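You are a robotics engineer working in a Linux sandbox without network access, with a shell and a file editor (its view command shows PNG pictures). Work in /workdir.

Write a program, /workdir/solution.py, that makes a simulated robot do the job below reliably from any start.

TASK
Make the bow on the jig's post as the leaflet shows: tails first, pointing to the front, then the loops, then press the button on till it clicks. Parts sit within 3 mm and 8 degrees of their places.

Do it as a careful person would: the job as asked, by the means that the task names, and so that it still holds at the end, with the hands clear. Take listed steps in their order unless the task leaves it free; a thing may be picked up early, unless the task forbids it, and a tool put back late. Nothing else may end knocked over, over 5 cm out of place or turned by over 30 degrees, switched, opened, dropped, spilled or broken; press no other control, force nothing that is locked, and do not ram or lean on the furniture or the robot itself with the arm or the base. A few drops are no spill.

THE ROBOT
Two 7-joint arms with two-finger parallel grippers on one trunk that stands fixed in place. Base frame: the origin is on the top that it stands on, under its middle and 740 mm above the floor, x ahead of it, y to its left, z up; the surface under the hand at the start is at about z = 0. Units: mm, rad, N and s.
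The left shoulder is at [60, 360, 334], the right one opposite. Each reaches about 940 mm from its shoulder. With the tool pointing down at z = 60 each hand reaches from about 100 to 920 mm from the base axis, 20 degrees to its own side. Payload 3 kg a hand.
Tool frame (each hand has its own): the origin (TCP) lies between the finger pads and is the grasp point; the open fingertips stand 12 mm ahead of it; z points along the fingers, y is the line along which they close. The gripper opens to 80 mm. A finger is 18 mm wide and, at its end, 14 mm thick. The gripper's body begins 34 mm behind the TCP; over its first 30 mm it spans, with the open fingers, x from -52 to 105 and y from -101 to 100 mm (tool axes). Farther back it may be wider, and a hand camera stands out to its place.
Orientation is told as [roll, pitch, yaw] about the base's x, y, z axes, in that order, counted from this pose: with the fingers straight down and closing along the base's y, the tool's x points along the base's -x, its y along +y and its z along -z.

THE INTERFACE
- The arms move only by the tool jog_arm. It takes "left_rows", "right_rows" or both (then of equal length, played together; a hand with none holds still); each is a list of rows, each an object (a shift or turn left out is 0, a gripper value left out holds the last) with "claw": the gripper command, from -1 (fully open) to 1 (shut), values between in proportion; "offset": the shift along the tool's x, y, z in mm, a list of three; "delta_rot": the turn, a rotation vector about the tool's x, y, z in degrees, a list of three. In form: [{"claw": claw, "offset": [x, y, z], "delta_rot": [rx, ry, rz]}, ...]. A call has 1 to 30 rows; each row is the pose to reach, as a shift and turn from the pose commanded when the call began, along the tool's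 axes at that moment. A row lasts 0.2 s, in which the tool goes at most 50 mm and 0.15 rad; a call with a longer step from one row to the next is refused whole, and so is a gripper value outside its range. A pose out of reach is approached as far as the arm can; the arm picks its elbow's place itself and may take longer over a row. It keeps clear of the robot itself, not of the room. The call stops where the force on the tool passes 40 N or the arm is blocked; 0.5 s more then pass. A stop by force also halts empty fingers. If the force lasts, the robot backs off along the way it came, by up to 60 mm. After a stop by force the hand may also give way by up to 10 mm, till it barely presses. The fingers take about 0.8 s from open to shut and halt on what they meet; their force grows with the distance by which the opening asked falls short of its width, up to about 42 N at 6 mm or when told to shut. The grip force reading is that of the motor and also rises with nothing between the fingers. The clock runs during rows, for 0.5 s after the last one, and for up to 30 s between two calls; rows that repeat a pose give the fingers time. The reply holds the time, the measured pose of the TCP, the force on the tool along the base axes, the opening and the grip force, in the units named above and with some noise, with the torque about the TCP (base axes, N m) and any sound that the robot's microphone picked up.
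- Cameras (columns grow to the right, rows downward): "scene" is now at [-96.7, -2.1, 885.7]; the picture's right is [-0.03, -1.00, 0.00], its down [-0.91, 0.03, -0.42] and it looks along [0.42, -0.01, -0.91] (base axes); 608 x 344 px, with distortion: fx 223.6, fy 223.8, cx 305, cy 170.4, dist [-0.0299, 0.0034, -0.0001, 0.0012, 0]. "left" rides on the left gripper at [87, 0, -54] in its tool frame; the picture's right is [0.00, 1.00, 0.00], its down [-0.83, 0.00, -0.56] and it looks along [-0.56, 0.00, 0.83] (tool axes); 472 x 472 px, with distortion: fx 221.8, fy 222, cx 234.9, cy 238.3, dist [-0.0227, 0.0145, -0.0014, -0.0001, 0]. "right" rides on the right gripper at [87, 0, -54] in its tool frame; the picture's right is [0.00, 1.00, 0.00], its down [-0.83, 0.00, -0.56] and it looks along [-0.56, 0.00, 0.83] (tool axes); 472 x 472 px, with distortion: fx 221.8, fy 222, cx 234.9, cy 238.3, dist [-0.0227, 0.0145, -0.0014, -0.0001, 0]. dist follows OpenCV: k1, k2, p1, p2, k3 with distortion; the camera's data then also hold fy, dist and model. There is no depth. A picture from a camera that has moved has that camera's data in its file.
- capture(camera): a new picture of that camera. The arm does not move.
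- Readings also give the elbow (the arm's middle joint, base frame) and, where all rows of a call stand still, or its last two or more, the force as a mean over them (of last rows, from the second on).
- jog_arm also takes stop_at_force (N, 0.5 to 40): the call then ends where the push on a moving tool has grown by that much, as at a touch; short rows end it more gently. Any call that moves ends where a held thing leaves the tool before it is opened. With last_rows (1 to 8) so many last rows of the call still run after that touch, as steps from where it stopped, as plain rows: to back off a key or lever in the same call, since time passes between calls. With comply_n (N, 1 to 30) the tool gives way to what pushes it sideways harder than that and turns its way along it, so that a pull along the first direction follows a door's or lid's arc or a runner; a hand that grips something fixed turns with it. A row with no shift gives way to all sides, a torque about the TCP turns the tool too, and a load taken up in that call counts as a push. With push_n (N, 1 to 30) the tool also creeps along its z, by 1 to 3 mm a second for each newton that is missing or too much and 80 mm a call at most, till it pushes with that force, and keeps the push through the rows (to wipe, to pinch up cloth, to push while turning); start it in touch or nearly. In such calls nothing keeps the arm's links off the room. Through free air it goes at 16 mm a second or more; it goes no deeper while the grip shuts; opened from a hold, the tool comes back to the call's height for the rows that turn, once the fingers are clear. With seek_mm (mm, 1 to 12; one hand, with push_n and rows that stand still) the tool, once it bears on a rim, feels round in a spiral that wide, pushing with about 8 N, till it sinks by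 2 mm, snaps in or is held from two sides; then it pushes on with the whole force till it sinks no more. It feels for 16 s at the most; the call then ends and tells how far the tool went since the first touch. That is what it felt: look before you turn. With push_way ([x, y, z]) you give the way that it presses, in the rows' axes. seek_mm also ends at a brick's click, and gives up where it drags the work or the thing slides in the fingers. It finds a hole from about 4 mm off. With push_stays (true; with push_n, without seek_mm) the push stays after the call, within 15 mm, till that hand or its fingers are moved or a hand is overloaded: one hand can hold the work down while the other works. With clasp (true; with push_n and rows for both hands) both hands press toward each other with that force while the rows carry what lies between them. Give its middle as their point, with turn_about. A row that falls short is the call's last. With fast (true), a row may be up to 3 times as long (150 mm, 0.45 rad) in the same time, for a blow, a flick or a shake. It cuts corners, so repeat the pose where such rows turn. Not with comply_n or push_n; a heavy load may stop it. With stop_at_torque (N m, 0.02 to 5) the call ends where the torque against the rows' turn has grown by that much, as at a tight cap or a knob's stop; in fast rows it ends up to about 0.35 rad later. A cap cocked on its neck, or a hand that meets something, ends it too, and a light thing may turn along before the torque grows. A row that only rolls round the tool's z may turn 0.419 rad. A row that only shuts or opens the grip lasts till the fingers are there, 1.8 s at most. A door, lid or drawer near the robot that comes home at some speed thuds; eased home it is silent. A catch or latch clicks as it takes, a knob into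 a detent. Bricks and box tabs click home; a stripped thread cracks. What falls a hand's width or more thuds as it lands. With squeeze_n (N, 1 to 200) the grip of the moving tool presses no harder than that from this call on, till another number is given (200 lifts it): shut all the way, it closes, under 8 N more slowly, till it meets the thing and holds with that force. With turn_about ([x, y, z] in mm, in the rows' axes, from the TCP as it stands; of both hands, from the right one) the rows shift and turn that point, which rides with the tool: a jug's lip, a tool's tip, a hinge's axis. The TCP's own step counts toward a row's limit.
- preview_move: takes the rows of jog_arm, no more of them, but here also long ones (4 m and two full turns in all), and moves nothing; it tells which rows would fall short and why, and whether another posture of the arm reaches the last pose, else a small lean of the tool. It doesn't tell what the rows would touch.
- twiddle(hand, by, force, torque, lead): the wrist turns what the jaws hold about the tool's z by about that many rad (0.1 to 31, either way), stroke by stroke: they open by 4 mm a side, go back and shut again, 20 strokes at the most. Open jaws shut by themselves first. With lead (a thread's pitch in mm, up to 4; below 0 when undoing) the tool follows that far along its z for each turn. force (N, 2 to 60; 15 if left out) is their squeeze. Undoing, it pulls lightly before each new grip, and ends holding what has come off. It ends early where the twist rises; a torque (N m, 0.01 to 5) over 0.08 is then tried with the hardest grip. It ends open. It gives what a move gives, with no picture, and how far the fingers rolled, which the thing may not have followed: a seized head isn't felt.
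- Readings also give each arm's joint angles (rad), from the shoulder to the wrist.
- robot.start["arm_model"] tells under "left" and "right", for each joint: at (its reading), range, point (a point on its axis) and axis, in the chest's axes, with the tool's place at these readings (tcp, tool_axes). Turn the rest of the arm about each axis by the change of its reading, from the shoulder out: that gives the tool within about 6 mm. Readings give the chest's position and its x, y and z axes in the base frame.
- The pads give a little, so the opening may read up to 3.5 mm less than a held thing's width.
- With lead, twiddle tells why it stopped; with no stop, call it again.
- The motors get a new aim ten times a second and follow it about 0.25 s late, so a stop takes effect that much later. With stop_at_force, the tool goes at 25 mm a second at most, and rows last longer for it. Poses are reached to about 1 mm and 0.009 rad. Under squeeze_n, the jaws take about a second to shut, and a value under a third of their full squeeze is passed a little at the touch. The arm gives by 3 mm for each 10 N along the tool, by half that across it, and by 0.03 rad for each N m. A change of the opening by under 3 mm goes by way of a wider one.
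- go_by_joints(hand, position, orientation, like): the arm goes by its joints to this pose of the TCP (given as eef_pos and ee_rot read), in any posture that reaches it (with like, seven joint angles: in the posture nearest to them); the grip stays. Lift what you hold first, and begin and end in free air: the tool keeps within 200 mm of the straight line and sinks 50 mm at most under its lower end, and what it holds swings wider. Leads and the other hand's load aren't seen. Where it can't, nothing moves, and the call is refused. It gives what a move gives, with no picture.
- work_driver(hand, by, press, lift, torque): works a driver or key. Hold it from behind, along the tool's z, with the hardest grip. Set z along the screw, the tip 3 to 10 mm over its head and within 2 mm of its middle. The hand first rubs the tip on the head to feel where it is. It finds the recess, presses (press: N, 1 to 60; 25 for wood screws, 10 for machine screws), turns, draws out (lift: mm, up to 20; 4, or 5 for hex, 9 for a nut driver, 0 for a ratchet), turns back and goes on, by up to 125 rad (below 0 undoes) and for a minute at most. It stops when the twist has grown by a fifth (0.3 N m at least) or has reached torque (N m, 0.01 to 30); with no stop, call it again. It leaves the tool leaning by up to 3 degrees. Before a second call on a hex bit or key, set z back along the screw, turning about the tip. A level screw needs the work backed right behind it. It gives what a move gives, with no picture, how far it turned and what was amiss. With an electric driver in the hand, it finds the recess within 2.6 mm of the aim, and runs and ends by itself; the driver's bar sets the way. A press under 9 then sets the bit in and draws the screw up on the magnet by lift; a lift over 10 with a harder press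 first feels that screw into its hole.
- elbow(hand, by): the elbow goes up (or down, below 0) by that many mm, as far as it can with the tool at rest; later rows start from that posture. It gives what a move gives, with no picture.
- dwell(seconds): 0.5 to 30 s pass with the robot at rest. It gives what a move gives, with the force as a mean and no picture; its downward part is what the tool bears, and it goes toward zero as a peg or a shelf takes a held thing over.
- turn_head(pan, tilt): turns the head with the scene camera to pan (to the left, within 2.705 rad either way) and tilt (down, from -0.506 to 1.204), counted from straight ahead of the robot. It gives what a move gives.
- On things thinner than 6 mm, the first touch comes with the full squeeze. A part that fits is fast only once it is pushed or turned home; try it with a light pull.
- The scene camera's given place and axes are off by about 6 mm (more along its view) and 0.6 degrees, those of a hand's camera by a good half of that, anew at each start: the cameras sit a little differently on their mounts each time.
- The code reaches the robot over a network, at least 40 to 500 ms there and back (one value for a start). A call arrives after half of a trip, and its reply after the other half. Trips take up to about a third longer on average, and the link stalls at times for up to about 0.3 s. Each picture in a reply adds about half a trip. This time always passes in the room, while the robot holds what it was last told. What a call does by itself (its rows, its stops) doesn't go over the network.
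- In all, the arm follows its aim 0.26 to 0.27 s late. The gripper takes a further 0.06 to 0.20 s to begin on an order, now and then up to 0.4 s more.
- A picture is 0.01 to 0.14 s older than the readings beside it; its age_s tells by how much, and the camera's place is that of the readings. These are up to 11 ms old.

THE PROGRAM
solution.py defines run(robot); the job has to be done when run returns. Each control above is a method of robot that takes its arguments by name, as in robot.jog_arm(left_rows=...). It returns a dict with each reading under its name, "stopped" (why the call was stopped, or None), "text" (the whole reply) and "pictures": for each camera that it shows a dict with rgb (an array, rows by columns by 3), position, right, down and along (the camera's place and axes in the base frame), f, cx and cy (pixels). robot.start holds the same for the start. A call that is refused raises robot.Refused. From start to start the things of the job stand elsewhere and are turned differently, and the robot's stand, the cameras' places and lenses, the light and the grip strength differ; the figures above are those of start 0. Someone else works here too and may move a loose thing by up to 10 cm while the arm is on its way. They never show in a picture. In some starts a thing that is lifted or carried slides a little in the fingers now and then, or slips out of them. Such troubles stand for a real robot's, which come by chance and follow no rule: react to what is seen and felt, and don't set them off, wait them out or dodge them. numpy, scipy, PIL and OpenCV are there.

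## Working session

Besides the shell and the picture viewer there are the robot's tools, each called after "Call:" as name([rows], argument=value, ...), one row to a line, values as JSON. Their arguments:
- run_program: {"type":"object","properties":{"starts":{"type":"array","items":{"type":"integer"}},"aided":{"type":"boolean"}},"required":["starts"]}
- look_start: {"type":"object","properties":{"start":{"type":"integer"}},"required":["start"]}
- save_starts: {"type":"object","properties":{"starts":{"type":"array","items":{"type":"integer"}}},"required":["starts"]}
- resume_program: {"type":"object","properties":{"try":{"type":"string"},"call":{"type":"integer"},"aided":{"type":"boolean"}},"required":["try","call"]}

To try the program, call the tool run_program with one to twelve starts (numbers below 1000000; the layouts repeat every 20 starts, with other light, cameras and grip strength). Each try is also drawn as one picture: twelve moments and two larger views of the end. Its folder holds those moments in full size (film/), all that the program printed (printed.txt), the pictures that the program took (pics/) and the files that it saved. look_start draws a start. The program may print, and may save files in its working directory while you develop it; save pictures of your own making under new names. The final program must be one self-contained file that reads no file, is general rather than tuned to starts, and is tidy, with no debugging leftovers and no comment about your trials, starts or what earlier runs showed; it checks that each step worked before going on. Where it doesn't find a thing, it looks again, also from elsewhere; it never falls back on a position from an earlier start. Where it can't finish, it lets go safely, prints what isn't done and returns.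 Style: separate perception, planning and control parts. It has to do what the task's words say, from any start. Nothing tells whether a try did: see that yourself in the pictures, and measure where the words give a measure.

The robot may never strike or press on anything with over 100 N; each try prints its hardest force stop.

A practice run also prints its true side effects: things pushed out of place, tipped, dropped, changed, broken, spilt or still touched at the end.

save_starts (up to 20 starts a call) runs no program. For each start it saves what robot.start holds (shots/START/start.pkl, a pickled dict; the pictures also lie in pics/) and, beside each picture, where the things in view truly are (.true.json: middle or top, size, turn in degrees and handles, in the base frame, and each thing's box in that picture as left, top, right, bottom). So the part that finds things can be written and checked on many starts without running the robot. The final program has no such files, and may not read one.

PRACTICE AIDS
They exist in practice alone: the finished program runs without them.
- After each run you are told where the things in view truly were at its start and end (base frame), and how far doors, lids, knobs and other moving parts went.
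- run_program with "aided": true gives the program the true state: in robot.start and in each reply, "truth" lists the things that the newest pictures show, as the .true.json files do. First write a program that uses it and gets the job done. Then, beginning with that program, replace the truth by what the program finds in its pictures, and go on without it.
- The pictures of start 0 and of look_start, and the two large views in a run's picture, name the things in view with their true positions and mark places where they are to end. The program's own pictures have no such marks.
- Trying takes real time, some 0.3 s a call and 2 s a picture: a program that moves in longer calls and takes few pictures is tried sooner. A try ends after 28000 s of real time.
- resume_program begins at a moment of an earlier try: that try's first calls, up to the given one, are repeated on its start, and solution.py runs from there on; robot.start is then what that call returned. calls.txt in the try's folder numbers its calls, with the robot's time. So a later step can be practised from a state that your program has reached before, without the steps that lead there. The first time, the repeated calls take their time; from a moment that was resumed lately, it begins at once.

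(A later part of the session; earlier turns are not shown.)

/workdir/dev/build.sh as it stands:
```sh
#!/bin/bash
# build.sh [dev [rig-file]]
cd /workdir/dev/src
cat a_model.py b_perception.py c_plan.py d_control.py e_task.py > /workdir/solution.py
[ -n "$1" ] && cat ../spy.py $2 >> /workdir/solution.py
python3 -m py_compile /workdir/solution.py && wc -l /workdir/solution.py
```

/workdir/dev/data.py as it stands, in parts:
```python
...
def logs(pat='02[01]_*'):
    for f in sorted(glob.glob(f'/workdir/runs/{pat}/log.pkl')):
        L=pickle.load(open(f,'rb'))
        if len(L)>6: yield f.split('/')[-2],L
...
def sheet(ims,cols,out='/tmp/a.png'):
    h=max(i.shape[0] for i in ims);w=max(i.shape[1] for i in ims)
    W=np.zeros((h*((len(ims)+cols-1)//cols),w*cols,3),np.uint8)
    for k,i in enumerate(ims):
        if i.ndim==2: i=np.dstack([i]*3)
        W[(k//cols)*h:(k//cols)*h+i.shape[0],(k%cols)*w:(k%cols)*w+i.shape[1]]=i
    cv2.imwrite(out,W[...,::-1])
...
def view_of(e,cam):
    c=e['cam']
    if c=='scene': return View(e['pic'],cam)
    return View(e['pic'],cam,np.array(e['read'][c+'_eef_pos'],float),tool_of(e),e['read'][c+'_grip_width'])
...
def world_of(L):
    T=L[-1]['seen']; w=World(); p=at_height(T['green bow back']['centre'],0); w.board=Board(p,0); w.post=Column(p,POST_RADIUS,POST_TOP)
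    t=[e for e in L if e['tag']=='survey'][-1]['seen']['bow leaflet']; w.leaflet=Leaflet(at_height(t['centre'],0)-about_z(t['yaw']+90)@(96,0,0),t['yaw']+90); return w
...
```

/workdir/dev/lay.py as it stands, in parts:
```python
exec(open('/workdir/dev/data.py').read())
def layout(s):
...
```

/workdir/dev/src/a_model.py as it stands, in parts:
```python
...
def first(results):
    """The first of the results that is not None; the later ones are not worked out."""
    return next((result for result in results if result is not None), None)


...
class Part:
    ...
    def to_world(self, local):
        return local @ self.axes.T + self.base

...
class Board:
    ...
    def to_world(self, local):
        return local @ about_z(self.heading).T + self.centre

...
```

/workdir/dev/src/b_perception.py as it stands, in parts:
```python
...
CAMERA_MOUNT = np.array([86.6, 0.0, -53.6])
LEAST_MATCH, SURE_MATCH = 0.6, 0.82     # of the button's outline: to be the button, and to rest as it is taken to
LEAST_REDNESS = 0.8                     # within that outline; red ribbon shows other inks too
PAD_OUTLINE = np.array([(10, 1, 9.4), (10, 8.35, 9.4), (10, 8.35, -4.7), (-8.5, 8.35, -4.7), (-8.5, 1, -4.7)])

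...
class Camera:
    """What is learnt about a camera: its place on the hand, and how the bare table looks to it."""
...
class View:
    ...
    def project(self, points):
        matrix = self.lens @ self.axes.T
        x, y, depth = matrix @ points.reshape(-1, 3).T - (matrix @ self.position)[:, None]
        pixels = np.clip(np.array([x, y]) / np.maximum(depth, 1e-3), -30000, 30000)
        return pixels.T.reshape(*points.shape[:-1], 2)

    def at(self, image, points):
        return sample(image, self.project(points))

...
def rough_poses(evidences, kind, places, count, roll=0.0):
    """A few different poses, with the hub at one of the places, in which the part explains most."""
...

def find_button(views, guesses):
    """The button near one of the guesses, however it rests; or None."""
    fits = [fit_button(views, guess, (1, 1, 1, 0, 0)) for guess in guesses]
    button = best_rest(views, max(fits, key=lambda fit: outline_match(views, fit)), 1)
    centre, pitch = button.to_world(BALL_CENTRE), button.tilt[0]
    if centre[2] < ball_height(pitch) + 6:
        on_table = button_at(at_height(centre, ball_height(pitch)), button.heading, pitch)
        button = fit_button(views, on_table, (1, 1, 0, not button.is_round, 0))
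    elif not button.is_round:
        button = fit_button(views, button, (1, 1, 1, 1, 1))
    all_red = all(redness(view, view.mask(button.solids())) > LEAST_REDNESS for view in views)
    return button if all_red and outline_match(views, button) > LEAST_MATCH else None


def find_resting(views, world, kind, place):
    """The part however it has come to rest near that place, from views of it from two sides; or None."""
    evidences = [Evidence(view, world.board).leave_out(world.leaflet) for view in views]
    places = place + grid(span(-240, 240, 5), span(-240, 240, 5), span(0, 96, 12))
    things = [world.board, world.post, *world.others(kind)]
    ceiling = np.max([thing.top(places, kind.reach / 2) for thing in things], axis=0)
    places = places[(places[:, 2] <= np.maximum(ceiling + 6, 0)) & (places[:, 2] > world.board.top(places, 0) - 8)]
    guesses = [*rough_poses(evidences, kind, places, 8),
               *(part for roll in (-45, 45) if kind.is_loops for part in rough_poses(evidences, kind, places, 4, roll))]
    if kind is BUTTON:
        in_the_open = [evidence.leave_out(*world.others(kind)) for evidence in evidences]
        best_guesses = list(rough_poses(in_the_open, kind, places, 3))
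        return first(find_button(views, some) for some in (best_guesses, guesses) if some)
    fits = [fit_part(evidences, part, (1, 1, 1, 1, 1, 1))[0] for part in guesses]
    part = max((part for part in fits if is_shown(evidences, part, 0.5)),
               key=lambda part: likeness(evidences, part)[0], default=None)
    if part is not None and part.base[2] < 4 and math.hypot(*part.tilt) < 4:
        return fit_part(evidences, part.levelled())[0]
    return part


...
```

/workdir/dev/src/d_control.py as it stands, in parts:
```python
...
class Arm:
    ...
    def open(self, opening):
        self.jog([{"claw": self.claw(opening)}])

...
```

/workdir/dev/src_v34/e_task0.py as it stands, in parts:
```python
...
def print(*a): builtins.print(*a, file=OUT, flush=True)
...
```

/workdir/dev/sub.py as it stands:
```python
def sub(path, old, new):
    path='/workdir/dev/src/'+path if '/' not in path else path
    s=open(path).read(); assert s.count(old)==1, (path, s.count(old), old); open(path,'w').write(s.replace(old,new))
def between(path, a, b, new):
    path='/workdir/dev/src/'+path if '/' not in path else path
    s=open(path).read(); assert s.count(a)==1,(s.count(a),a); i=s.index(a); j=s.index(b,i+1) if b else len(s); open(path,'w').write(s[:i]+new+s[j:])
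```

```bash
cd /workdir; cat > /tmp/ed2.py <<'EOF'
exec(open('/workdir/dev/sub.py').read())
sub('b_perception.py','''def find_button(views, guesses):
    """The button near one of the guesses, however it rests; or None."""
''','''def find_button(views, guesses, least_redness=0.0):
    """The button near one of the guesses, however it rests; or None."""
    if not guesses:
        return None
''')
sub('b_perception.py','''> LEAST_REDNESS for view in views)''','''> least_redness for view in views)''')
sub('b_perception.py','''        best_guesses = list(rough_poses(in_the_open, kind, places, 3))
        return first(find_button(views, some) for some in (best_guesses, guesses) if some)
''','''        return (find_button(views, list(rough_poses(in_the_open, kind, places, 3)))
                or find_button(views, guesses, REDDER_THAN_RIBBON))
''')
sub('b_perception.py','''LEAST_REDNESS = 0.8                     # within that outline; red ribbon shows other inks too
''','''REDDER_THAN_RIBBON = 0.8                # share of red within that outline, to tell the button among the ribbons
''')
EOF
python3 /tmp/ed2.py && dev/build.sh && python3 dev/lint.py; cat dev/mc.py | head -70; cat dev/spy.py | head -120
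```

```text
2133 /workdir/solution.py
unused local banded_print along
unused run
long lines []
exec(open('/workdir/dev/lay.py').read())
import collections
seed,N=int(sys.argv[1]),int(sys.argv[2]); C=collections.Counter(); bad=[]; worst=0
for s in range(seed%2,20,2):
    for k in RECIPE:
        for n in range(N):
            rng=np.random.default_rng([seed//2,s,RECIPE.index(k),n]); w=world_at(s,k,rng); p0=w.loose[k]; P=Planner(w,k)
            for _ in range(50 if n else 0):
                p=Part(k,p0.base+about_z(rng.uniform(0,360))@(rng.uniform(45,100),0,0),p0.heading+rng.normal(0,6))
                if P.is_free(p,14) and base_distance(p.underside())>95 and base_distance(p.base)>185: w.loose[k]=p; break
            t=time.time(); pl=next(Planner(w,k).plans(w.loose[k]),None); t=time.time()-t; worst=max(worst,t)
            C['none' if pl is None else 'direct' if pl.onto_post and pl.cost<=HARD_COST else 'dear' if pl.onto_post else 'hub' if pl.grasp.on_hub else 'band' if pl.grasp.width else 'push']+=1
            if pl is None: print('NONE',seed//2,s,k.name[:4],n,np.round(w.loose[k].base),round(w.loose[k].heading),'base %.0f'%base_distance(w.loose[k].base),'t%.0f'%t,flush=True)
print(dict(C),'worst %.0f s'%worst)


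# ---------------------------------------------------------------- DEV ONLY
import pickle, time, builtins, functools, traceback
LOG = []
OUT = open('trace.txt', 'w')
def tr(*a): builtins.print('  ' * DEPTH[0], *a, file=OUT, flush=True, sep=' ')
def say(*a): builtins.print(*a); tr(*a)
DEPTH = [0]; STACK = []; SPY = [None]; NOTES = []
NAMES = {"banded ribbon tails": TAILS, "snowflake ribbon loops": SNOWFLAKE, "red striped ribbon loops": STRIPED,
         "dotted ribbon loops": DOTTED, "small lime ribbon loops": LIME, "red bow button": BUTTON}
np.set_printoptions(precision=1, suppress=True, linewidth=200)
class Spy:
    def __init__(s, robot):
        s.r = robot; s.start = robot.start; s.Refused = robot.Refused; s.T = {}; s.last = robot.start; s.n = 0; s.note(robot.start); s.world = None
        for c, p in robot.start.get('pictures', {}).items(): LOG.append(dict(tag='start', cam=c, pic=p, read={k: v for k, v in s.last.items() if k not in ('pictures',)}, truth=dict(s.T)))
    def note(s, r):
        for t in r.get('truth', []): s.T[t['name']] = t
    def __getattr__(s, name):
        def f(**k):
            s.n += 1
            r = getattr(s.r, name)(**k); s.note(r)
            if 'left_eef_pos' in r: s.last = r
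            if name == 'capture':
                tr(f'pic {len(LOG)} {k["camera"]} call {s.n}')
                LOG.append(dict(tag=' '.join(STACK[-3:]), cam=k['camera'], pic=r['pictures'][k['camera']], read={k: v for k, v in s.last.items() if k not in ('pictures', 'arm_model')}, truth={t['name']: t for t in r.get('truth', [])}, seen=dict(s.T), world=plain_world(), cam_state=cam_state()))
            if name == 'preview_move' and 'every row' not in r['text']: tr('preview:', r['text'].replace('\n', ' ').split('(row')[-1][:120])
            if name != 'preview_move' and r.get('stopped') and 'as much as was asked' not in r['stopped']:
                tr('STOP', s.n, r['stopped'][:150]); NOTES.append('slip' if 'left the tool' in r['stopped'] else 'STOP')
            if 'heard' in r['text']: tr([l for l in r['text'].splitlines() if 'heard' in l])
            if 'seek_mm' in k: tr('SEEK', r['text'][:300].replace('\n', ' ')); NOTES.append('seek')
            if name in ('elbow', 'go_by_joints'): tr(name, k['hand'], r[k['hand'] + '_joint angles']); NOTES.extend(['untwist'] * (name != 'elbow'))
            return r
        return f
    def raw(s, kind): return [s.T.get(n) for n, k in NAMES.items() if k is kind][0]
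    def part(s, kind):
        t = s.raw(kind)
        if t is None: return None
        h = t['yaw'] + (90 if kind is TAILS else 0)
        p = at_height(t['centre'], t['centre'][2] - t['size'][2] / 2) + (about_z(h) @ (56, 0, 0) if kind is TAILS else 0)
        if p[2] < 3: p[2] = 0
        return Part(kind, p, h)
BUILDER = [None]
_init = Builder.__init__
def _keep(self, robot): _init(self, robot); BUILDER[0] = self
Builder.__init__ = _keep
def plain_world():
    w = BUILDER[0].world; P = lambda d: {k.name: (p.base, p.heading, tuple(p.tilt)) for k, p in d.items()}
    return dict(board=w.board and (w.board.centre, w.board.heading), leaflet=w.leaflet and (w.leaflet.foot, w.leaflet.heading), loose=P(w.loose), stacked=P(w.stacked))
def cam_state(): return {s: (a.camera.mount, a.camera.wood) for s, a in BUILDER[0].arms.items()}
def brief(x, truth=False):
    if isinstance(x, Part):
        s = f'{x.kind.name[:4]}{x.base} h{x.heading:.0f}' + (f' t{np.array(x.tilt)}' if any(x.tilt) else '')
        t = SPY[0].part(x.kind) if truth else None
        if t: s += f' ERR{np.r_[x.base - t.base, wrap(x.heading - t.heading, x.kind.period) * bool(x.kind.bands)]} tilt{SPY[0].raw(x.kind)["tilt"]}'
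        return s
    if isinstance(x, Kind): return x.name[:4]
    if isinstance(x, Plan): return f'Plan({x.side} {x.grasp.twist}/{x.grasp.lean} w{x.grasp.width} {"post" if x.onto_post else "SHIFT"} {brief(x.goal)} c{x.cost:.0f})'
    if isinstance(x, Pose): return f'Pose{np.round([*x.tcp, x.yaw, x.lean, x.roll])}'
    if isinstance(x, Arm): return x.side
    if isinstance(x, Board): return f'Board{x.centre} {x.heading:.1f}'
    if isinstance(x, Leaflet): return f'Leaflet{x.foot} {x.heading:.1f}'
    if isinstance(x, Wall): return f'Wall{x.foot}'
    if isinstance(x, dict): return '{' + ', '.join(brief(v, truth) for v in x.values()) + '}'
    if isinstance(x, (float, np.floating)): return f'{x:.1f}'
    if isinstance(x, np.ndarray): return str(x) if x.size < 7 else '..'
    if isinstance(x, (list, tuple)): return '[' + ' '.join(brief(v, truth) for v in x[:6]) + ']' if x and isinstance(x[0], (Kind, Part)) else '..'
    if isinstance(x, (str, bool, int, np.bool_)) or x is None: return str(x)
    return '.'
def traced(f, enter=True, only_false=False):
    @functools.wraps(f)
    def g(*a, **k):
        head = f.__name__ + '(' + ' '.join(b for b in map(brief, a) if b.strip('.')) + ')'
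        if enter: tr('>', head, f'call {SPY[0].n}')
        DEPTH[0] += enter; STACK.append(f.__name__ + ''.join(':' + brief(v)[:4] for v in a if isinstance(v, (Kind, Part)))); t = time.process_time()
        try: r = f(*a, **k)
        finally: DEPTH[0] -= enter; STACK.pop()
        dt = time.process_time() - t
        if not (only_false and r) and (r is not None or not enter): tr('<' if enter else '=', f.__name__ if enter else head, '->', brief(r, True), f'cpu {dt:.0f}' if dt > 3 else '')
        if f.__name__ in ('recover', 'put_back', 'slide') or f.__name__ == 'find_again' and 'recover' not in str(STACK): NOTES.append(f.__name__)
        if f.__name__ in ('go', 'lower_to', 'take', 'thread') and not r:
            NOTES.extend(['!' + f.__name__] * (f.__name__ != 'go' or a[1].opening > 10))
            if f.__name__ == 'go': tr('   at', brief(a[1].pose), a[1].reading('joint angles'))
        return r
    return g
for cls in (Scout, Builder):
    for n, f in list(vars(cls).items()):
        if callable(f) and not n.startswith('_') and n not in ('scene_views', 'views_of', 'faults', 'view_from', 'build', 'carry_out', 'let_go'): setattr(cls, n, traced(f))
Pilot.go = traced(Pilot.go, False, True)
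_fd = traced(Arm.feel_down, False)
def _feel(self, *a, **k):
    r = _fd(self, *a, **k)
    if r > 5 and 'press_home' not in STACK: tr('   force', self.reading('wrist_force'), 'off', self.tcp - a[0].tcp, self.reading('joint angles'), str(self.link.readings['stopped'])[:60])
    return r
Arm.feel_down = _feel
for n in ('find_board', 'fit_board', 'fit_post', 'find_leaflet', 'find_wall', 'find_parts', 'measure_part', 'find_mount', 'find_resting'):
    if n in globals(): globals()[n] = traced(globals()[n], False)
_run = run
def run(robot):
    spy = SPY[0] = Spy(robot)
    if 'rig' in globals(): rig(spy)
    try: _run(spy)
    except Exception: say(traceback.format_exc()[-700:])
    finally:
        if spy.T: say('true turns', [int(wrap(spy.part(k).heading - k.heading, k.period)) for k in RECIPE[:5] if spy.part(k)], 'calls', spy.n, ' '.join(NOTES))
        else: say('calls', spy.n, ' '.join(NOTES))
        pickle.dump(LOG, open('log.pkl', 'wb'))
```

Call:
run_program(starts=[152,153,154,155,156,157,158,159,160,161], aided=false)

```text
start 152: the program ran to its end; ended at 265 s after 198 calls; force stops 0; side effects: none; picture: runs/040_start152/film.png
truly, at the start (base frame, mm): banded ribbon tails middle [433.0, 280.0, 6.0], turned -82.0 degrees; snowflake ribbon loops middle [219.0, 340.0, 15.0], turned -100.0 degrees; red striped ribbon loops middle [213.0, -260.0, 15.0], turned -81.0 degrees; dotted ribbon loops middle [327.0, -291.0, 15.0], turned -86.0 degrees; small lime ribbon loops middle [457.0, -230.0, 20.0], turned -97.0 degrees; red bow button middle [529.0, -329.0, 17.0], turned -67.0 degrees; bow leaflet middle [640.0, 38.0, 133.0], turned -87.0 degrees; green bow back middle [360.0, 20.0, 51.0], turned -90.0 degrees
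truly, at the end (base frame, mm): banded ribbon tails middle [304.0, 19.0, 25.0], turned -89.0 degrees; snowflake ribbon loops middle [360.0, 20.0, 46.0], turned 120.0 degrees; red striped ribbon loops middle [360.0, 21.0, 58.0], turned -119.0 degrees; dotted ribbon loops middle [359.0, 21.0, 70.0], turned -179.0 degrees; small lime ribbon loops middle [360.0, 20.0, 87.0], turned -90.0 degrees; red bow button middle [360.0, 20.0, 96.0], turned -66.0 degrees
The bow is made.

start 153: the program ran to its end; ended at 219 s after 172 calls; force stops 0; side effects: none; picture: runs/040_start153/film.png
truly, at the start (base frame, mm): banded ribbon tails middle [437.0, 629.0, 6.0], turned -103.0 degrees; red striped ribbon loops middle [195.0, 42.0, 15.0], turned -67.0 degrees; dotted ribbon loops middle [335.0, 33.0, 15.0], turned -90.0 degrees; small lime ribbon loops middle [469.0, 73.0, 20.0], turned -79.0 degrees; red bow button middle [445.0, -92.0, 17.0], turned 139.0 degrees; bow leaflet middle [652.0, 357.0, 133.0], turned -94.0 degrees; green bow back middle [360.0, 320.0, 51.0], turned -90.0 degrees
truly, at the end (base frame, mm): banded ribbon tails middle [305.0, 321.0, 25.0], turned -90.0 degrees; snowflake ribbon loops middle [361.0, 320.0, 46.0], turned 120.0 degrees; red striped ribbon loops middle [360.0, 320.0, 58.0], turned 60.0 degrees; dotted ribbon loops middle [360.0, 320.0, 70.0], turned 0.0 degrees; small lime ribbon loops middle [360.0, 320.0, 87.0], turned -90.0 degrees; red bow button middle [360.0, 320.0, 96.0], turned 109.0 degrees
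The bow is made.

start 154: the program ran to its end; ended at 332 s after 214 calls; force stops 0; side effects: none; picture: runs/040_start154/film.png
truly, at the start (base frame, mm): banded ribbon tails middle [551.0, 268.0, 6.0], turned 136.0 degrees; snowflake ribbon loops middle [348.0, 205.0, 15.0], turned -107.0 degrees; red striped ribbon loops middle [267.0, -375.0, 15.0], turned -99.0 degrees; dotted ribbon loops middle [372.0, -384.0, 15.0], turned -94.0 degrees; small lime ribbon loops middle [472.0, -317.0, 20.0], turned -137.0 degrees; red bow button middle [513.0, -426.0, 17.0], turned 85.0 degrees; bow leaflet middle [648.0, -78.0, 133.0], turned -93.0 degrees; green bow back middle [360.0, -80.0, 51.0], turned -90.0 degrees
truly, at the end (base frame, mm): banded ribbon tails middle [304.0, -80.0, 25.0], turned -90.0 degrees; snowflake ribbon loops middle [359.0, -80.0, 46.0], turned -60.0 degrees; red striped ribbon loops middle [360.0, -79.0, 58.0], turned -118.0 degrees; dotted ribbon loops middle [359.0, -79.0, 70.0], turned -1.0 degrees; small lime ribbon loops middle [359.0, -80.0, 87.0], turned -91.0 degrees; red bow button middle [360.0, -80.0, 96.0], turned 100.0 degrees
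The bow is made.

start 155: the program ran to its end; ended at 282 s after 205 calls; force stops 0; side effects: none; picture: runs/040_start155/film.png
truly, at the start (base frame, mm): banded ribbon tails middle [443.0, 284.0, 6.0], turned 167.0 degrees; snowflake ribbon loops middle [247.0, 270.0, 15.0], turned -55.0 degrees; red striped ribbon loops middle [228.0, -430.0, 15.0], turned -89.0 degrees; dotted ribbon loops middle [316.0, -358.0, 15.0], turned -89.0 degrees; small lime ribbon loops middle [389.0, -335.0, 20.0], turned -77.0 degrees; red bow button middle [551.0, -420.0, 17.0], turned 73.0 degrees; bow leaflet middle [558.0, -48.0, 133.0], turned -94.0 degrees
truly, at the end (base frame, mm): banded ribbon tails middle [255.0, -79.0, 25.0], turned -90.0 degrees; snowflake ribbon loops middle [310.0, -80.0, 46.0], turned -60.0 degrees; red striped ribbon loops middle [310.0, -80.0, 58.0], turned 60.0 degrees; dotted ribbon loops middle [310.0, -80.0, 70.0], turned 180.0 degrees; small lime ribbon loops middle [310.0, -80.0, 87.0], turned 90.0 degrees; red bow button middle [310.0, -80.0, 96.0], turned 74.0 degrees
The bow is made.

start 156: the program ran to its end; ended at 296 s after 193 calls; force stops 0; side effects: none; picture: runs/040_start156/film.png
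truly, at the start (base frame, mm): banded ribbon tails middle [501.0, 53.0, 6.0], turned -177.0 degrees; snowflake ribbon loops middle [181.0, -79.0, 15.0], turned 69.0 degrees; red striped ribbon loops middle [205.0, -599.0, 15.0], turned -101.0 degrees; dotted ribbon loops middle [327.0, -557.0, 15.0], turned -106.0 degrees; small lime ribbon loops middle [438.0, -517.0, 20.0], turned -78.0 degrees; red bow button middle [509.0, -652.0, 17.0], turned -21.0 degrees; green bow back middle [360.0, -280.0, 51.0], turned -90.0 degrees; bow leaflet middle [602.0, -328.0, 133.0], turned -91.0 degrees
truly, at the end (base frame, mm): banded ribbon tails middle [304.0, -281.0, 25.0], turned -89.0 degrees; snowflake ribbon loops middle [360.0, -279.0, 46.0], turned -60.0 degrees; red striped ribbon loops middle [360.0, -279.0, 58.0], turned 60.0 degrees; dotted ribbon loops middle [360.0, -280.0, 70.0], turned 0.0 degrees; small lime ribbon loops middle [360.0, -279.0, 87.0], turned 89.0 degrees; red bow button middle [360.0, -280.0, 96.0], turned -6.0 degrees
The bow is made.

start 157: the program ran to its end; ended at 327 s after 183 calls; force stops 0; side effects: none; picture: runs/040_start157/film.png
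truly, at the start (base frame, mm): banded ribbon tails middle [425.0, 305.0, 6.0], turned -86.0 degrees; snowflake ribbon loops middle [196.0, 218.0, 15.0], turned -103.0 degrees; red striped ribbon loops middle [193.0, -186.0, 15.0], turned -81.0 degrees; dotted ribbon loops middle [319.0, -273.0, 15.0], turned -98.0 degrees; small lime ribbon loops middle [448.0, -236.0, 20.0], turned -88.0 degrees; red bow button middle [410.0, -396.0, 17.0], turned 83.0 degrees; bow leaflet middle [637.0, 17.0, 133.0], turned -86.0 degrees; green bow back middle [360.0, 20.0, 51.0], turned -90.0 degrees
truly, at the end (base frame, mm): banded ribbon tails middle [304.0, 21.0, 25.0], turned -92.0 degrees; snowflake ribbon loops middle [359.0, 20.0, 46.0], turned -64.0 degrees; red striped ribbon loops middle [359.0, 19.0, 58.0], turned -123.0 degrees; dotted ribbon loops middle [359.0, 19.0, 70.0], turned 178.0 degrees; small lime ribbon loops middle [359.0, 20.0, 87.0], turned -92.0 degrees; red bow button middle [360.0, 20.0, 96.0], turned 113.0 degrees
The bow is made.

start 158: the program ran to its end; ended at 271 s after 195 calls; force stops 0; side effects: none; picture: runs/040_start158/film.png
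truly, at the start (base frame, mm): banded ribbon tails middle [457.0, 572.0, 6.0], turned -96.0 degrees; snowflake ribbon loops middle [183.0, 553.0, 15.0], turned -120.0 degrees; red striped ribbon loops middle [194.0, 65.0, 15.0], turned -97.0 degrees; dotted ribbon loops middle [311.0, 51.0, 15.0], turned -104.0 degrees; small lime ribbon loops middle [448.0, 85.0, 20.0], turned -95.0 degrees; red bow button middle [574.0, -39.0, 17.0], turned -122.0 degrees; bow leaflet middle [633.0, 245.0, 133.0], turned -86.0 degrees; green bow back middle [360.0, 320.0, 51.0], turned -90.0 degrees
truly, at the end (base frame, mm): banded ribbon tails middle [304.0, 320.0, 25.0], turned -90.0 degrees; snowflake ribbon loops middle [360.0, 320.0, 46.0], turned 120.0 degrees; red striped ribbon loops middle [360.0, 320.0, 58.0], turned 60.0 degrees; dotted ribbon loops middle [360.0, 320.0, 70.0], turned 0.0 degrees; small lime ribbon loops middle [360.0, 320.0, 87.0], turned -90.0 degrees; red bow button middle [360.0, 320.0, 96.0], turned -122.0 degrees
The bow is made.

start 159: the program ran to its end; ended at 296 s after 209 calls; force stops 0; side effects: none; picture: runs/040_start159/film.png
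truly, at the start (base frame, mm): banded ribbon tails middle [549.0, 411.0, 6.0], turned -139.0 degrees; snowflake ribbon loops middle [263.0, 423.0, 15.0], turned -127.0 degrees; red striped ribbon loops middle [163.0, -133.0, 15.0], turned -91.0 degrees; dotted ribbon loops middle [300.0, -212.0, 15.0], turned -124.0 degrees; small lime ribbon loops middle [458.0, -162.0, 20.0], turned -98.0 degrees; red bow button middle [416.0, -272.0, 17.0], turned -79.0 degrees; bow leaflet middle [621.0, -6.0, 133.0], turned -97.0 degrees; green bow back middle [360.0, 120.0, 51.0], turned -90.0 degrees
truly, at the end (base frame, mm): banded ribbon tails middle [305.0, 120.0, 25.0], turned -90.0 degrees; snowflake ribbon loops middle [360.0, 120.0, 46.0], turned 120.0 degrees; red striped ribbon loops middle [360.0, 120.0, 58.0], turned -120.0 degrees; dotted ribbon loops middle [359.0, 120.0, 70.0], turned -180.0 degrees; small lime ribbon loops middle [359.0, 120.0, 87.0], turned -90.0 degrees; red bow button middle [360.0, 120.0, 96.0], turned -64.0 degrees; bow leaflet middle [621.0, -6.0, 133.0], turned -97.0 degrees
The bow is made.

start 160: the program ran to its end; ended at 302 s after 182 calls; force stops 0; side effects: none; picture: runs/040_start160/film.png
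truly, at the start (base frame, mm): banded ribbon tails middle [434.0, 306.0, 6.0], turned -113.0 degrees; snowflake ribbon loops middle [196.0, 267.0, 15.0], turned -112.0 degrees; red striped ribbon loops middle [174.0, -207.0, 15.0], turned -62.0 degrees; dotted ribbon loops middle [303.0, -236.0, 15.0], turned -85.0 degrees; small lime ribbon loops middle [467.0, -249.0, 20.0], turned -118.0 degrees; red bow button middle [489.0, -362.0, 17.0], turned -75.0 degrees; bow leaflet middle [643.0, 34.0, 133.0], turned -89.0 degrees; green bow back middle [360.0, 20.0, 51.0], turned -90.0 degrees
truly, at the end (base frame, mm): banded ribbon tails middle [304.0, 19.0, 25.0], turned -90.0 degrees; snowflake ribbon loops middle [360.0, 20.0, 46.0], turned -60.0 degrees; red striped ribbon loops middle [360.0, 19.0, 58.0], turned -120.0 degrees; dotted ribbon loops middle [360.0, 20.0, 70.0], turned 180.0 degrees; small lime ribbon loops middle [360.0, 20.0, 87.0], turned -91.0 degrees; red bow button middle [360.0, 20.0, 96.0], turned -60.0 degrees
The bow is made.

start 161: the program ran to its end; ended at 245 s after 182 calls; force stops 0; side effects: none; picture: runs/040_start161/film.png
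truly, at the start (base frame, mm): banded ribbon tails middle [438.0, 588.0, 6.0], turned -87.0 degrees; snowflake ribbon loops middle [151.0, 543.0, 15.0], turned 87.0 degrees; red striped ribbon loops middle [224.0, 1.0, 15.0], turned -85.0 degrees; dotted ribbon loops middle [308.0, -12.0, 15.0], turned -86.0 degrees; small lime ribbon loops middle [532.0, 68.0, 20.0], turned -108.0 degrees; red bow button middle [533.0, -45.0, 17.0], turned -52.0 degrees; green bow back middle [360.0, 320.0, 51.0], turned -90.0 degrees; bow leaflet middle [643.0, 426.0, 133.0], turned -89.0 degrees
truly, at the end (base frame, mm): banded ribbon tails middle [305.0, 320.0, 25.0], turned -90.0 degrees; snowflake ribbon loops middle [360.0, 321.0, 46.0], turned -60.0 degrees; red striped ribbon loops middle [360.0, 320.0, 58.0], turned 61.0 degrees; dotted ribbon loops middle [361.0, 320.0, 70.0], turned 0.0 degrees; small lime ribbon loops middle [361.0, 320.0, 87.0], turned -89.0 degrees; red bow button middle [360.0, 320.0, 96.0], turned -67.0 degrees
The bow is made.
```

View /workdir/runs/040_start157/film.png

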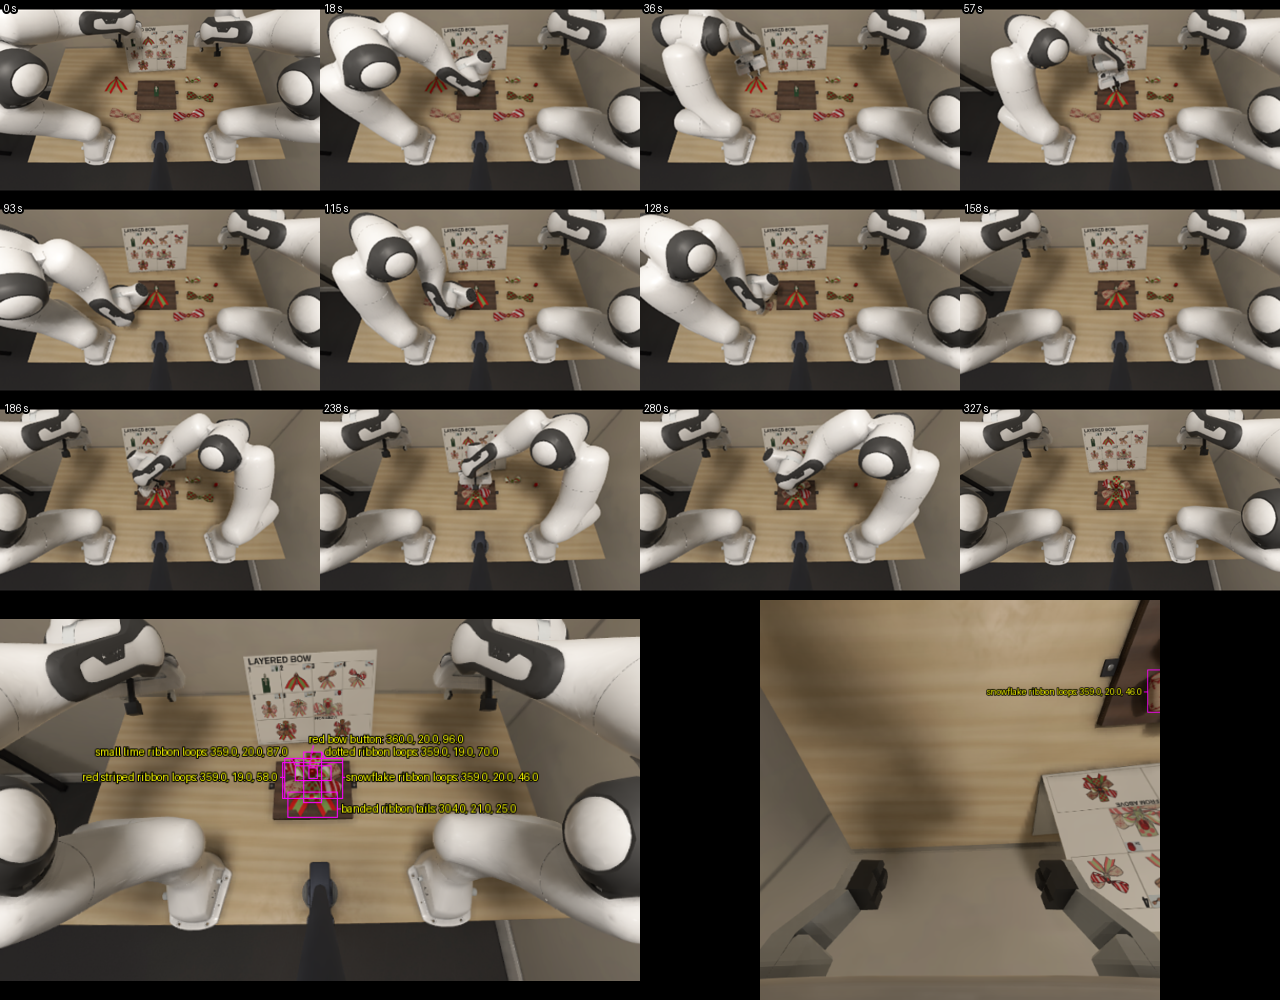

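```bash
cd /workdir; cp solution.py dev/solution_v40.py; rm -rf dev/src_v40; cp -r dev/src dev/src_v40; ls runs/040_start157; tail -5 runs/040_start157/calls.txt | cut -c1-200; ls start0/pics
```

```text
calls.txt
film
film.png
pics
printed.txt
solution.py
179 319.3 s preview_move
180 322.7 s jog_arm
181 323.1 s capture
182 323.7 s preview_move
183 327.0 s jog_arm
000_left.json
000_left.png
000_right.json
000_right.png
000_scene.json
000_scene.png
```

```bash
cd /workdir; cat > /tmp/lf.py <<'EOF'
exec(open('/workdir/dev/data.py').read())
best={}
for name,L in logs('03[3-7]_*'):
    s=int(name.split('start')[1])%20
    if s in best: continue
    try: w=world_of(L)
    except Exception as e: continue
    lf=w.leaflet
    u,v=np.meshgrid(np.linspace(210,-210,316),np.linspace(1,0,230))
    P=lf.to_world(np.dstack([v*lf.HEIGHT/lf.RISE,u,v*lf.HEIGHT]))
    cands=[]
    for e in L:
        if e['cam']=='scene': continue
        view=view_of(e,Camera(CAMERA_MOUNT)); px=view.project(P)
        ok=view.at(view.open_sight,P).mean()
        area=cv2.contourArea(np.float32([px[0,0],px[0,-1],px[-1,-1],px[-1,0]]))
        cands.append(((ok>0.9)*min(area,1e5)+ok,view))
    view=max(cands,key=lambda c:c[0])[1]
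    im=view.at(view.rgb,P); im=np.clip(im*230/np.percentile(im,90),0,255).astype(np.uint8)
    cv2.putText(im,str(s),(270,20),0,0.7,(0,0,255),2); best[s]=im
print(sorted(best)); sheet([best[s] for s in sorted(best)],5)
EOF
timeout 500 python3 /tmp/lf.py
```

```text
[0, 1, 2, 3, 4, 5, 6, 7, 8, 9, 10, 11, 12, 14, 15, 16, 17, 18, 19]
```

View /tmp/a.png

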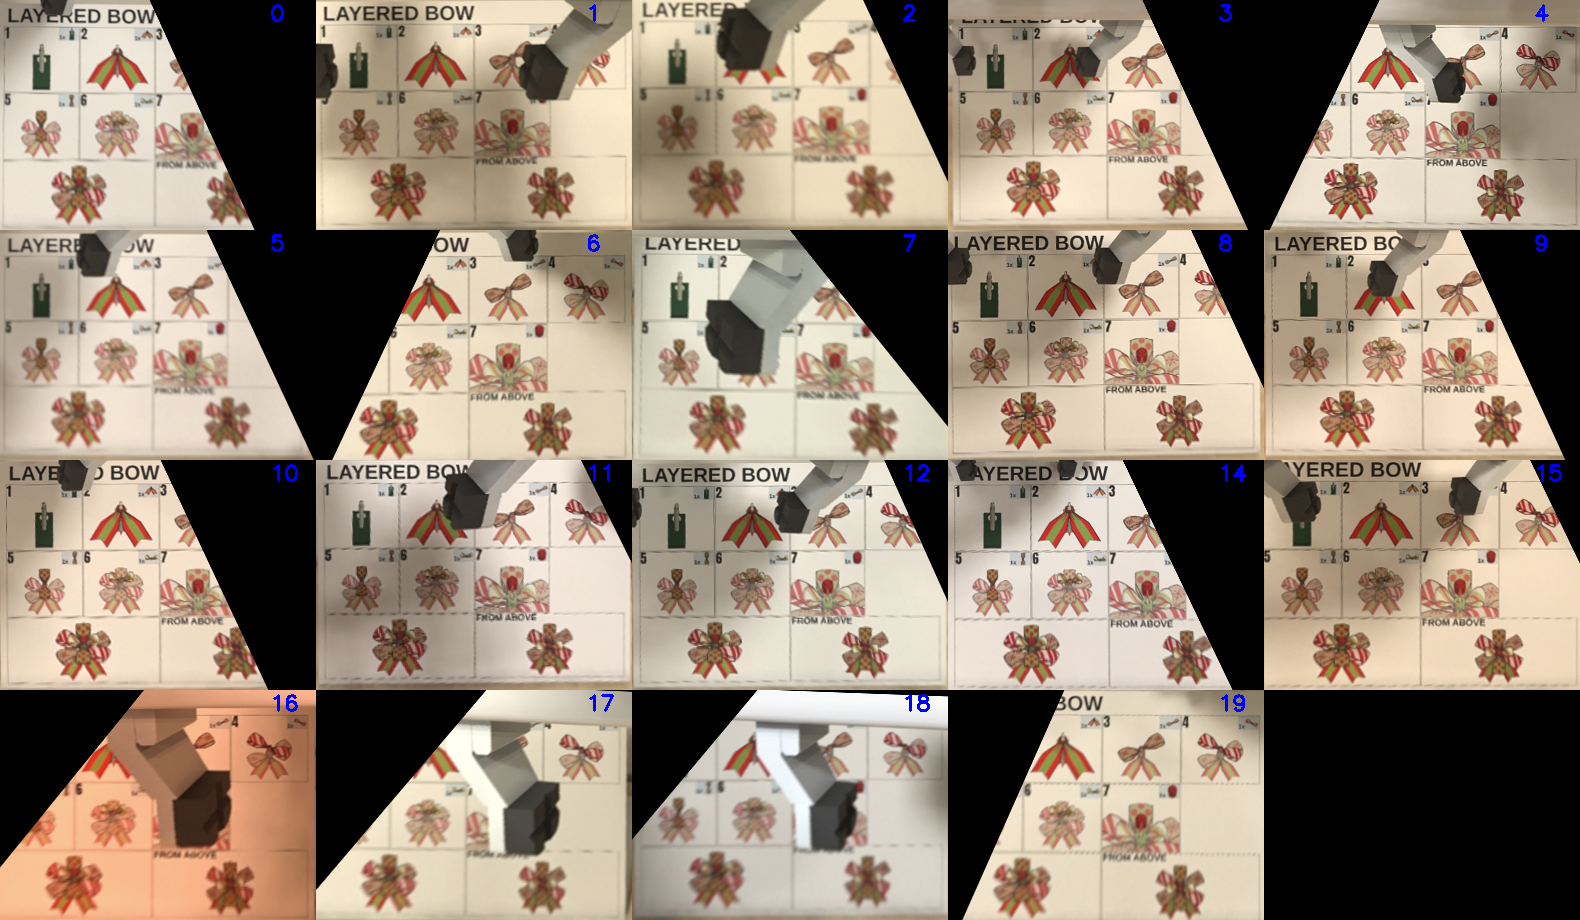

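```bash
cd /workdir; for d in runs/03[2-9]_*; do [ -f $d/trace.txt ] && echo $(basename $d) $(grep -E "find_board|fit_board" $d/trace.txt | sed -E 's/.*-> Board\[[^]]*\] ([-0-9.]+).*/\1/' | cut -c1-6 | tr '\n' ' '); done | awk '{printf "%s | ", $0; if (NR%4==0) print ""}'; ls runs/040_start157/pics | head -20; cat runs/040_start157/pics/$(ls runs/040_start157/pics | grep json | sed -n 5p) | head -c 900
```

```text
032_start42 -2.5 0.0 -0.1 | 032_start45 -3.5 -0.1 0.0 | 032_start47 -2.0 0.1 0.0 | 032_start49 -2.0 0.1 0.4 | 
032_start52 3.5 0.4 0.5 | 032_start58 -2.0 -0.1 -0.6 | 033_start45 -3.5 -0.4 0.1 | 033_start47 -2.0 -0.2 -0.1 | 
033_start58 -2.0 0.0 -0.8 | 035_start102 -11.0 0.4 0.4 | 036_start110 0.0 -0.1 0.2 | 036_start111 -9.5 -0.4 0.1 | 
036_start112 3.5 -0.1 0.1 | 036_start114 3.5 0.9 0.0 | 036_start115 2.0 -0.1 -0.6 | 036_start116 -2.0 -0.4 0.0 | 
036_start117 4.0 0.1 0.4 | 036_start118 -1.0 0.2 0.5 | 036_start119 2.0 -0.1 0.1 | 036_start122 -4.0 0.2 0.1 | 
037_start140 4.0 0.1 -0.2 | 037_start141 -1.5 -0.1 0.8 | 037_start142 -3.0 -0.1 -0.2 | 037_start143 -2.5 -0.4 0.2 | 
037_start144 -4.0 -0.2 0.0 | 037_start145 -3.0 0.4 0.1 | 037_start146 -2.5 0.2 0.1 | 037_start147 -4.0 -0.2 -0.1 | 
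037_start148 3.0 0.4 0.0 | 037_start149 -3.5 -0.2 0.6 | 037_start150 3.5 -0.2 0.4 | 037_start151 -10.0 0.1 0.4 | 
038_start140 4.0 0.8 -0.2 | 038_start141 -1.5 -0.1 0.5 | 038_start143 -2.5 -0.4 0.1 | 038_start147 -4.0 0.0 -0.1 | 
039_start140 4.0 0.2 -0.4 | 039_start143 -2.5 -0.2 0.1 | 039_start144 -4.0 0.2 0.2 | 039_start146 -2.5 0.1 0.4 | 
039_start147 -4.0 -0.1 0.1 | 039_start150 3.5 0.1 0.6 | 000_left.json
000_left.png
000_right.json
000_right.png
000_scene.json
000_scene.png
008_left.json
008_left.png
009_right.json
009_right.png
016_left.json
016_left.png
019_left.json
019_left.png
023_left.json
023_left.png
027_left.json
027_left.png
037_left.json
037_left.png
{"position": [401.0, -265.0, 464.0], "right": [0.0016, 1.0, 0.0004], "down": [0.9837, -0.0017, 0.1796], "along": [0.1796, 0.0001, -0.9837], "f": 221.8, "cx": 234.9, "cy": 238.3, "fy": 222.0, "dist": [-0.0227, 0.0145, -0.0014, -0.0001, 0], "model": "radial", "age_s": 0.02}
```

```bash
cd /workdir; dev/build.sh dev
```

```text
2240 /workdir/solution.py
```

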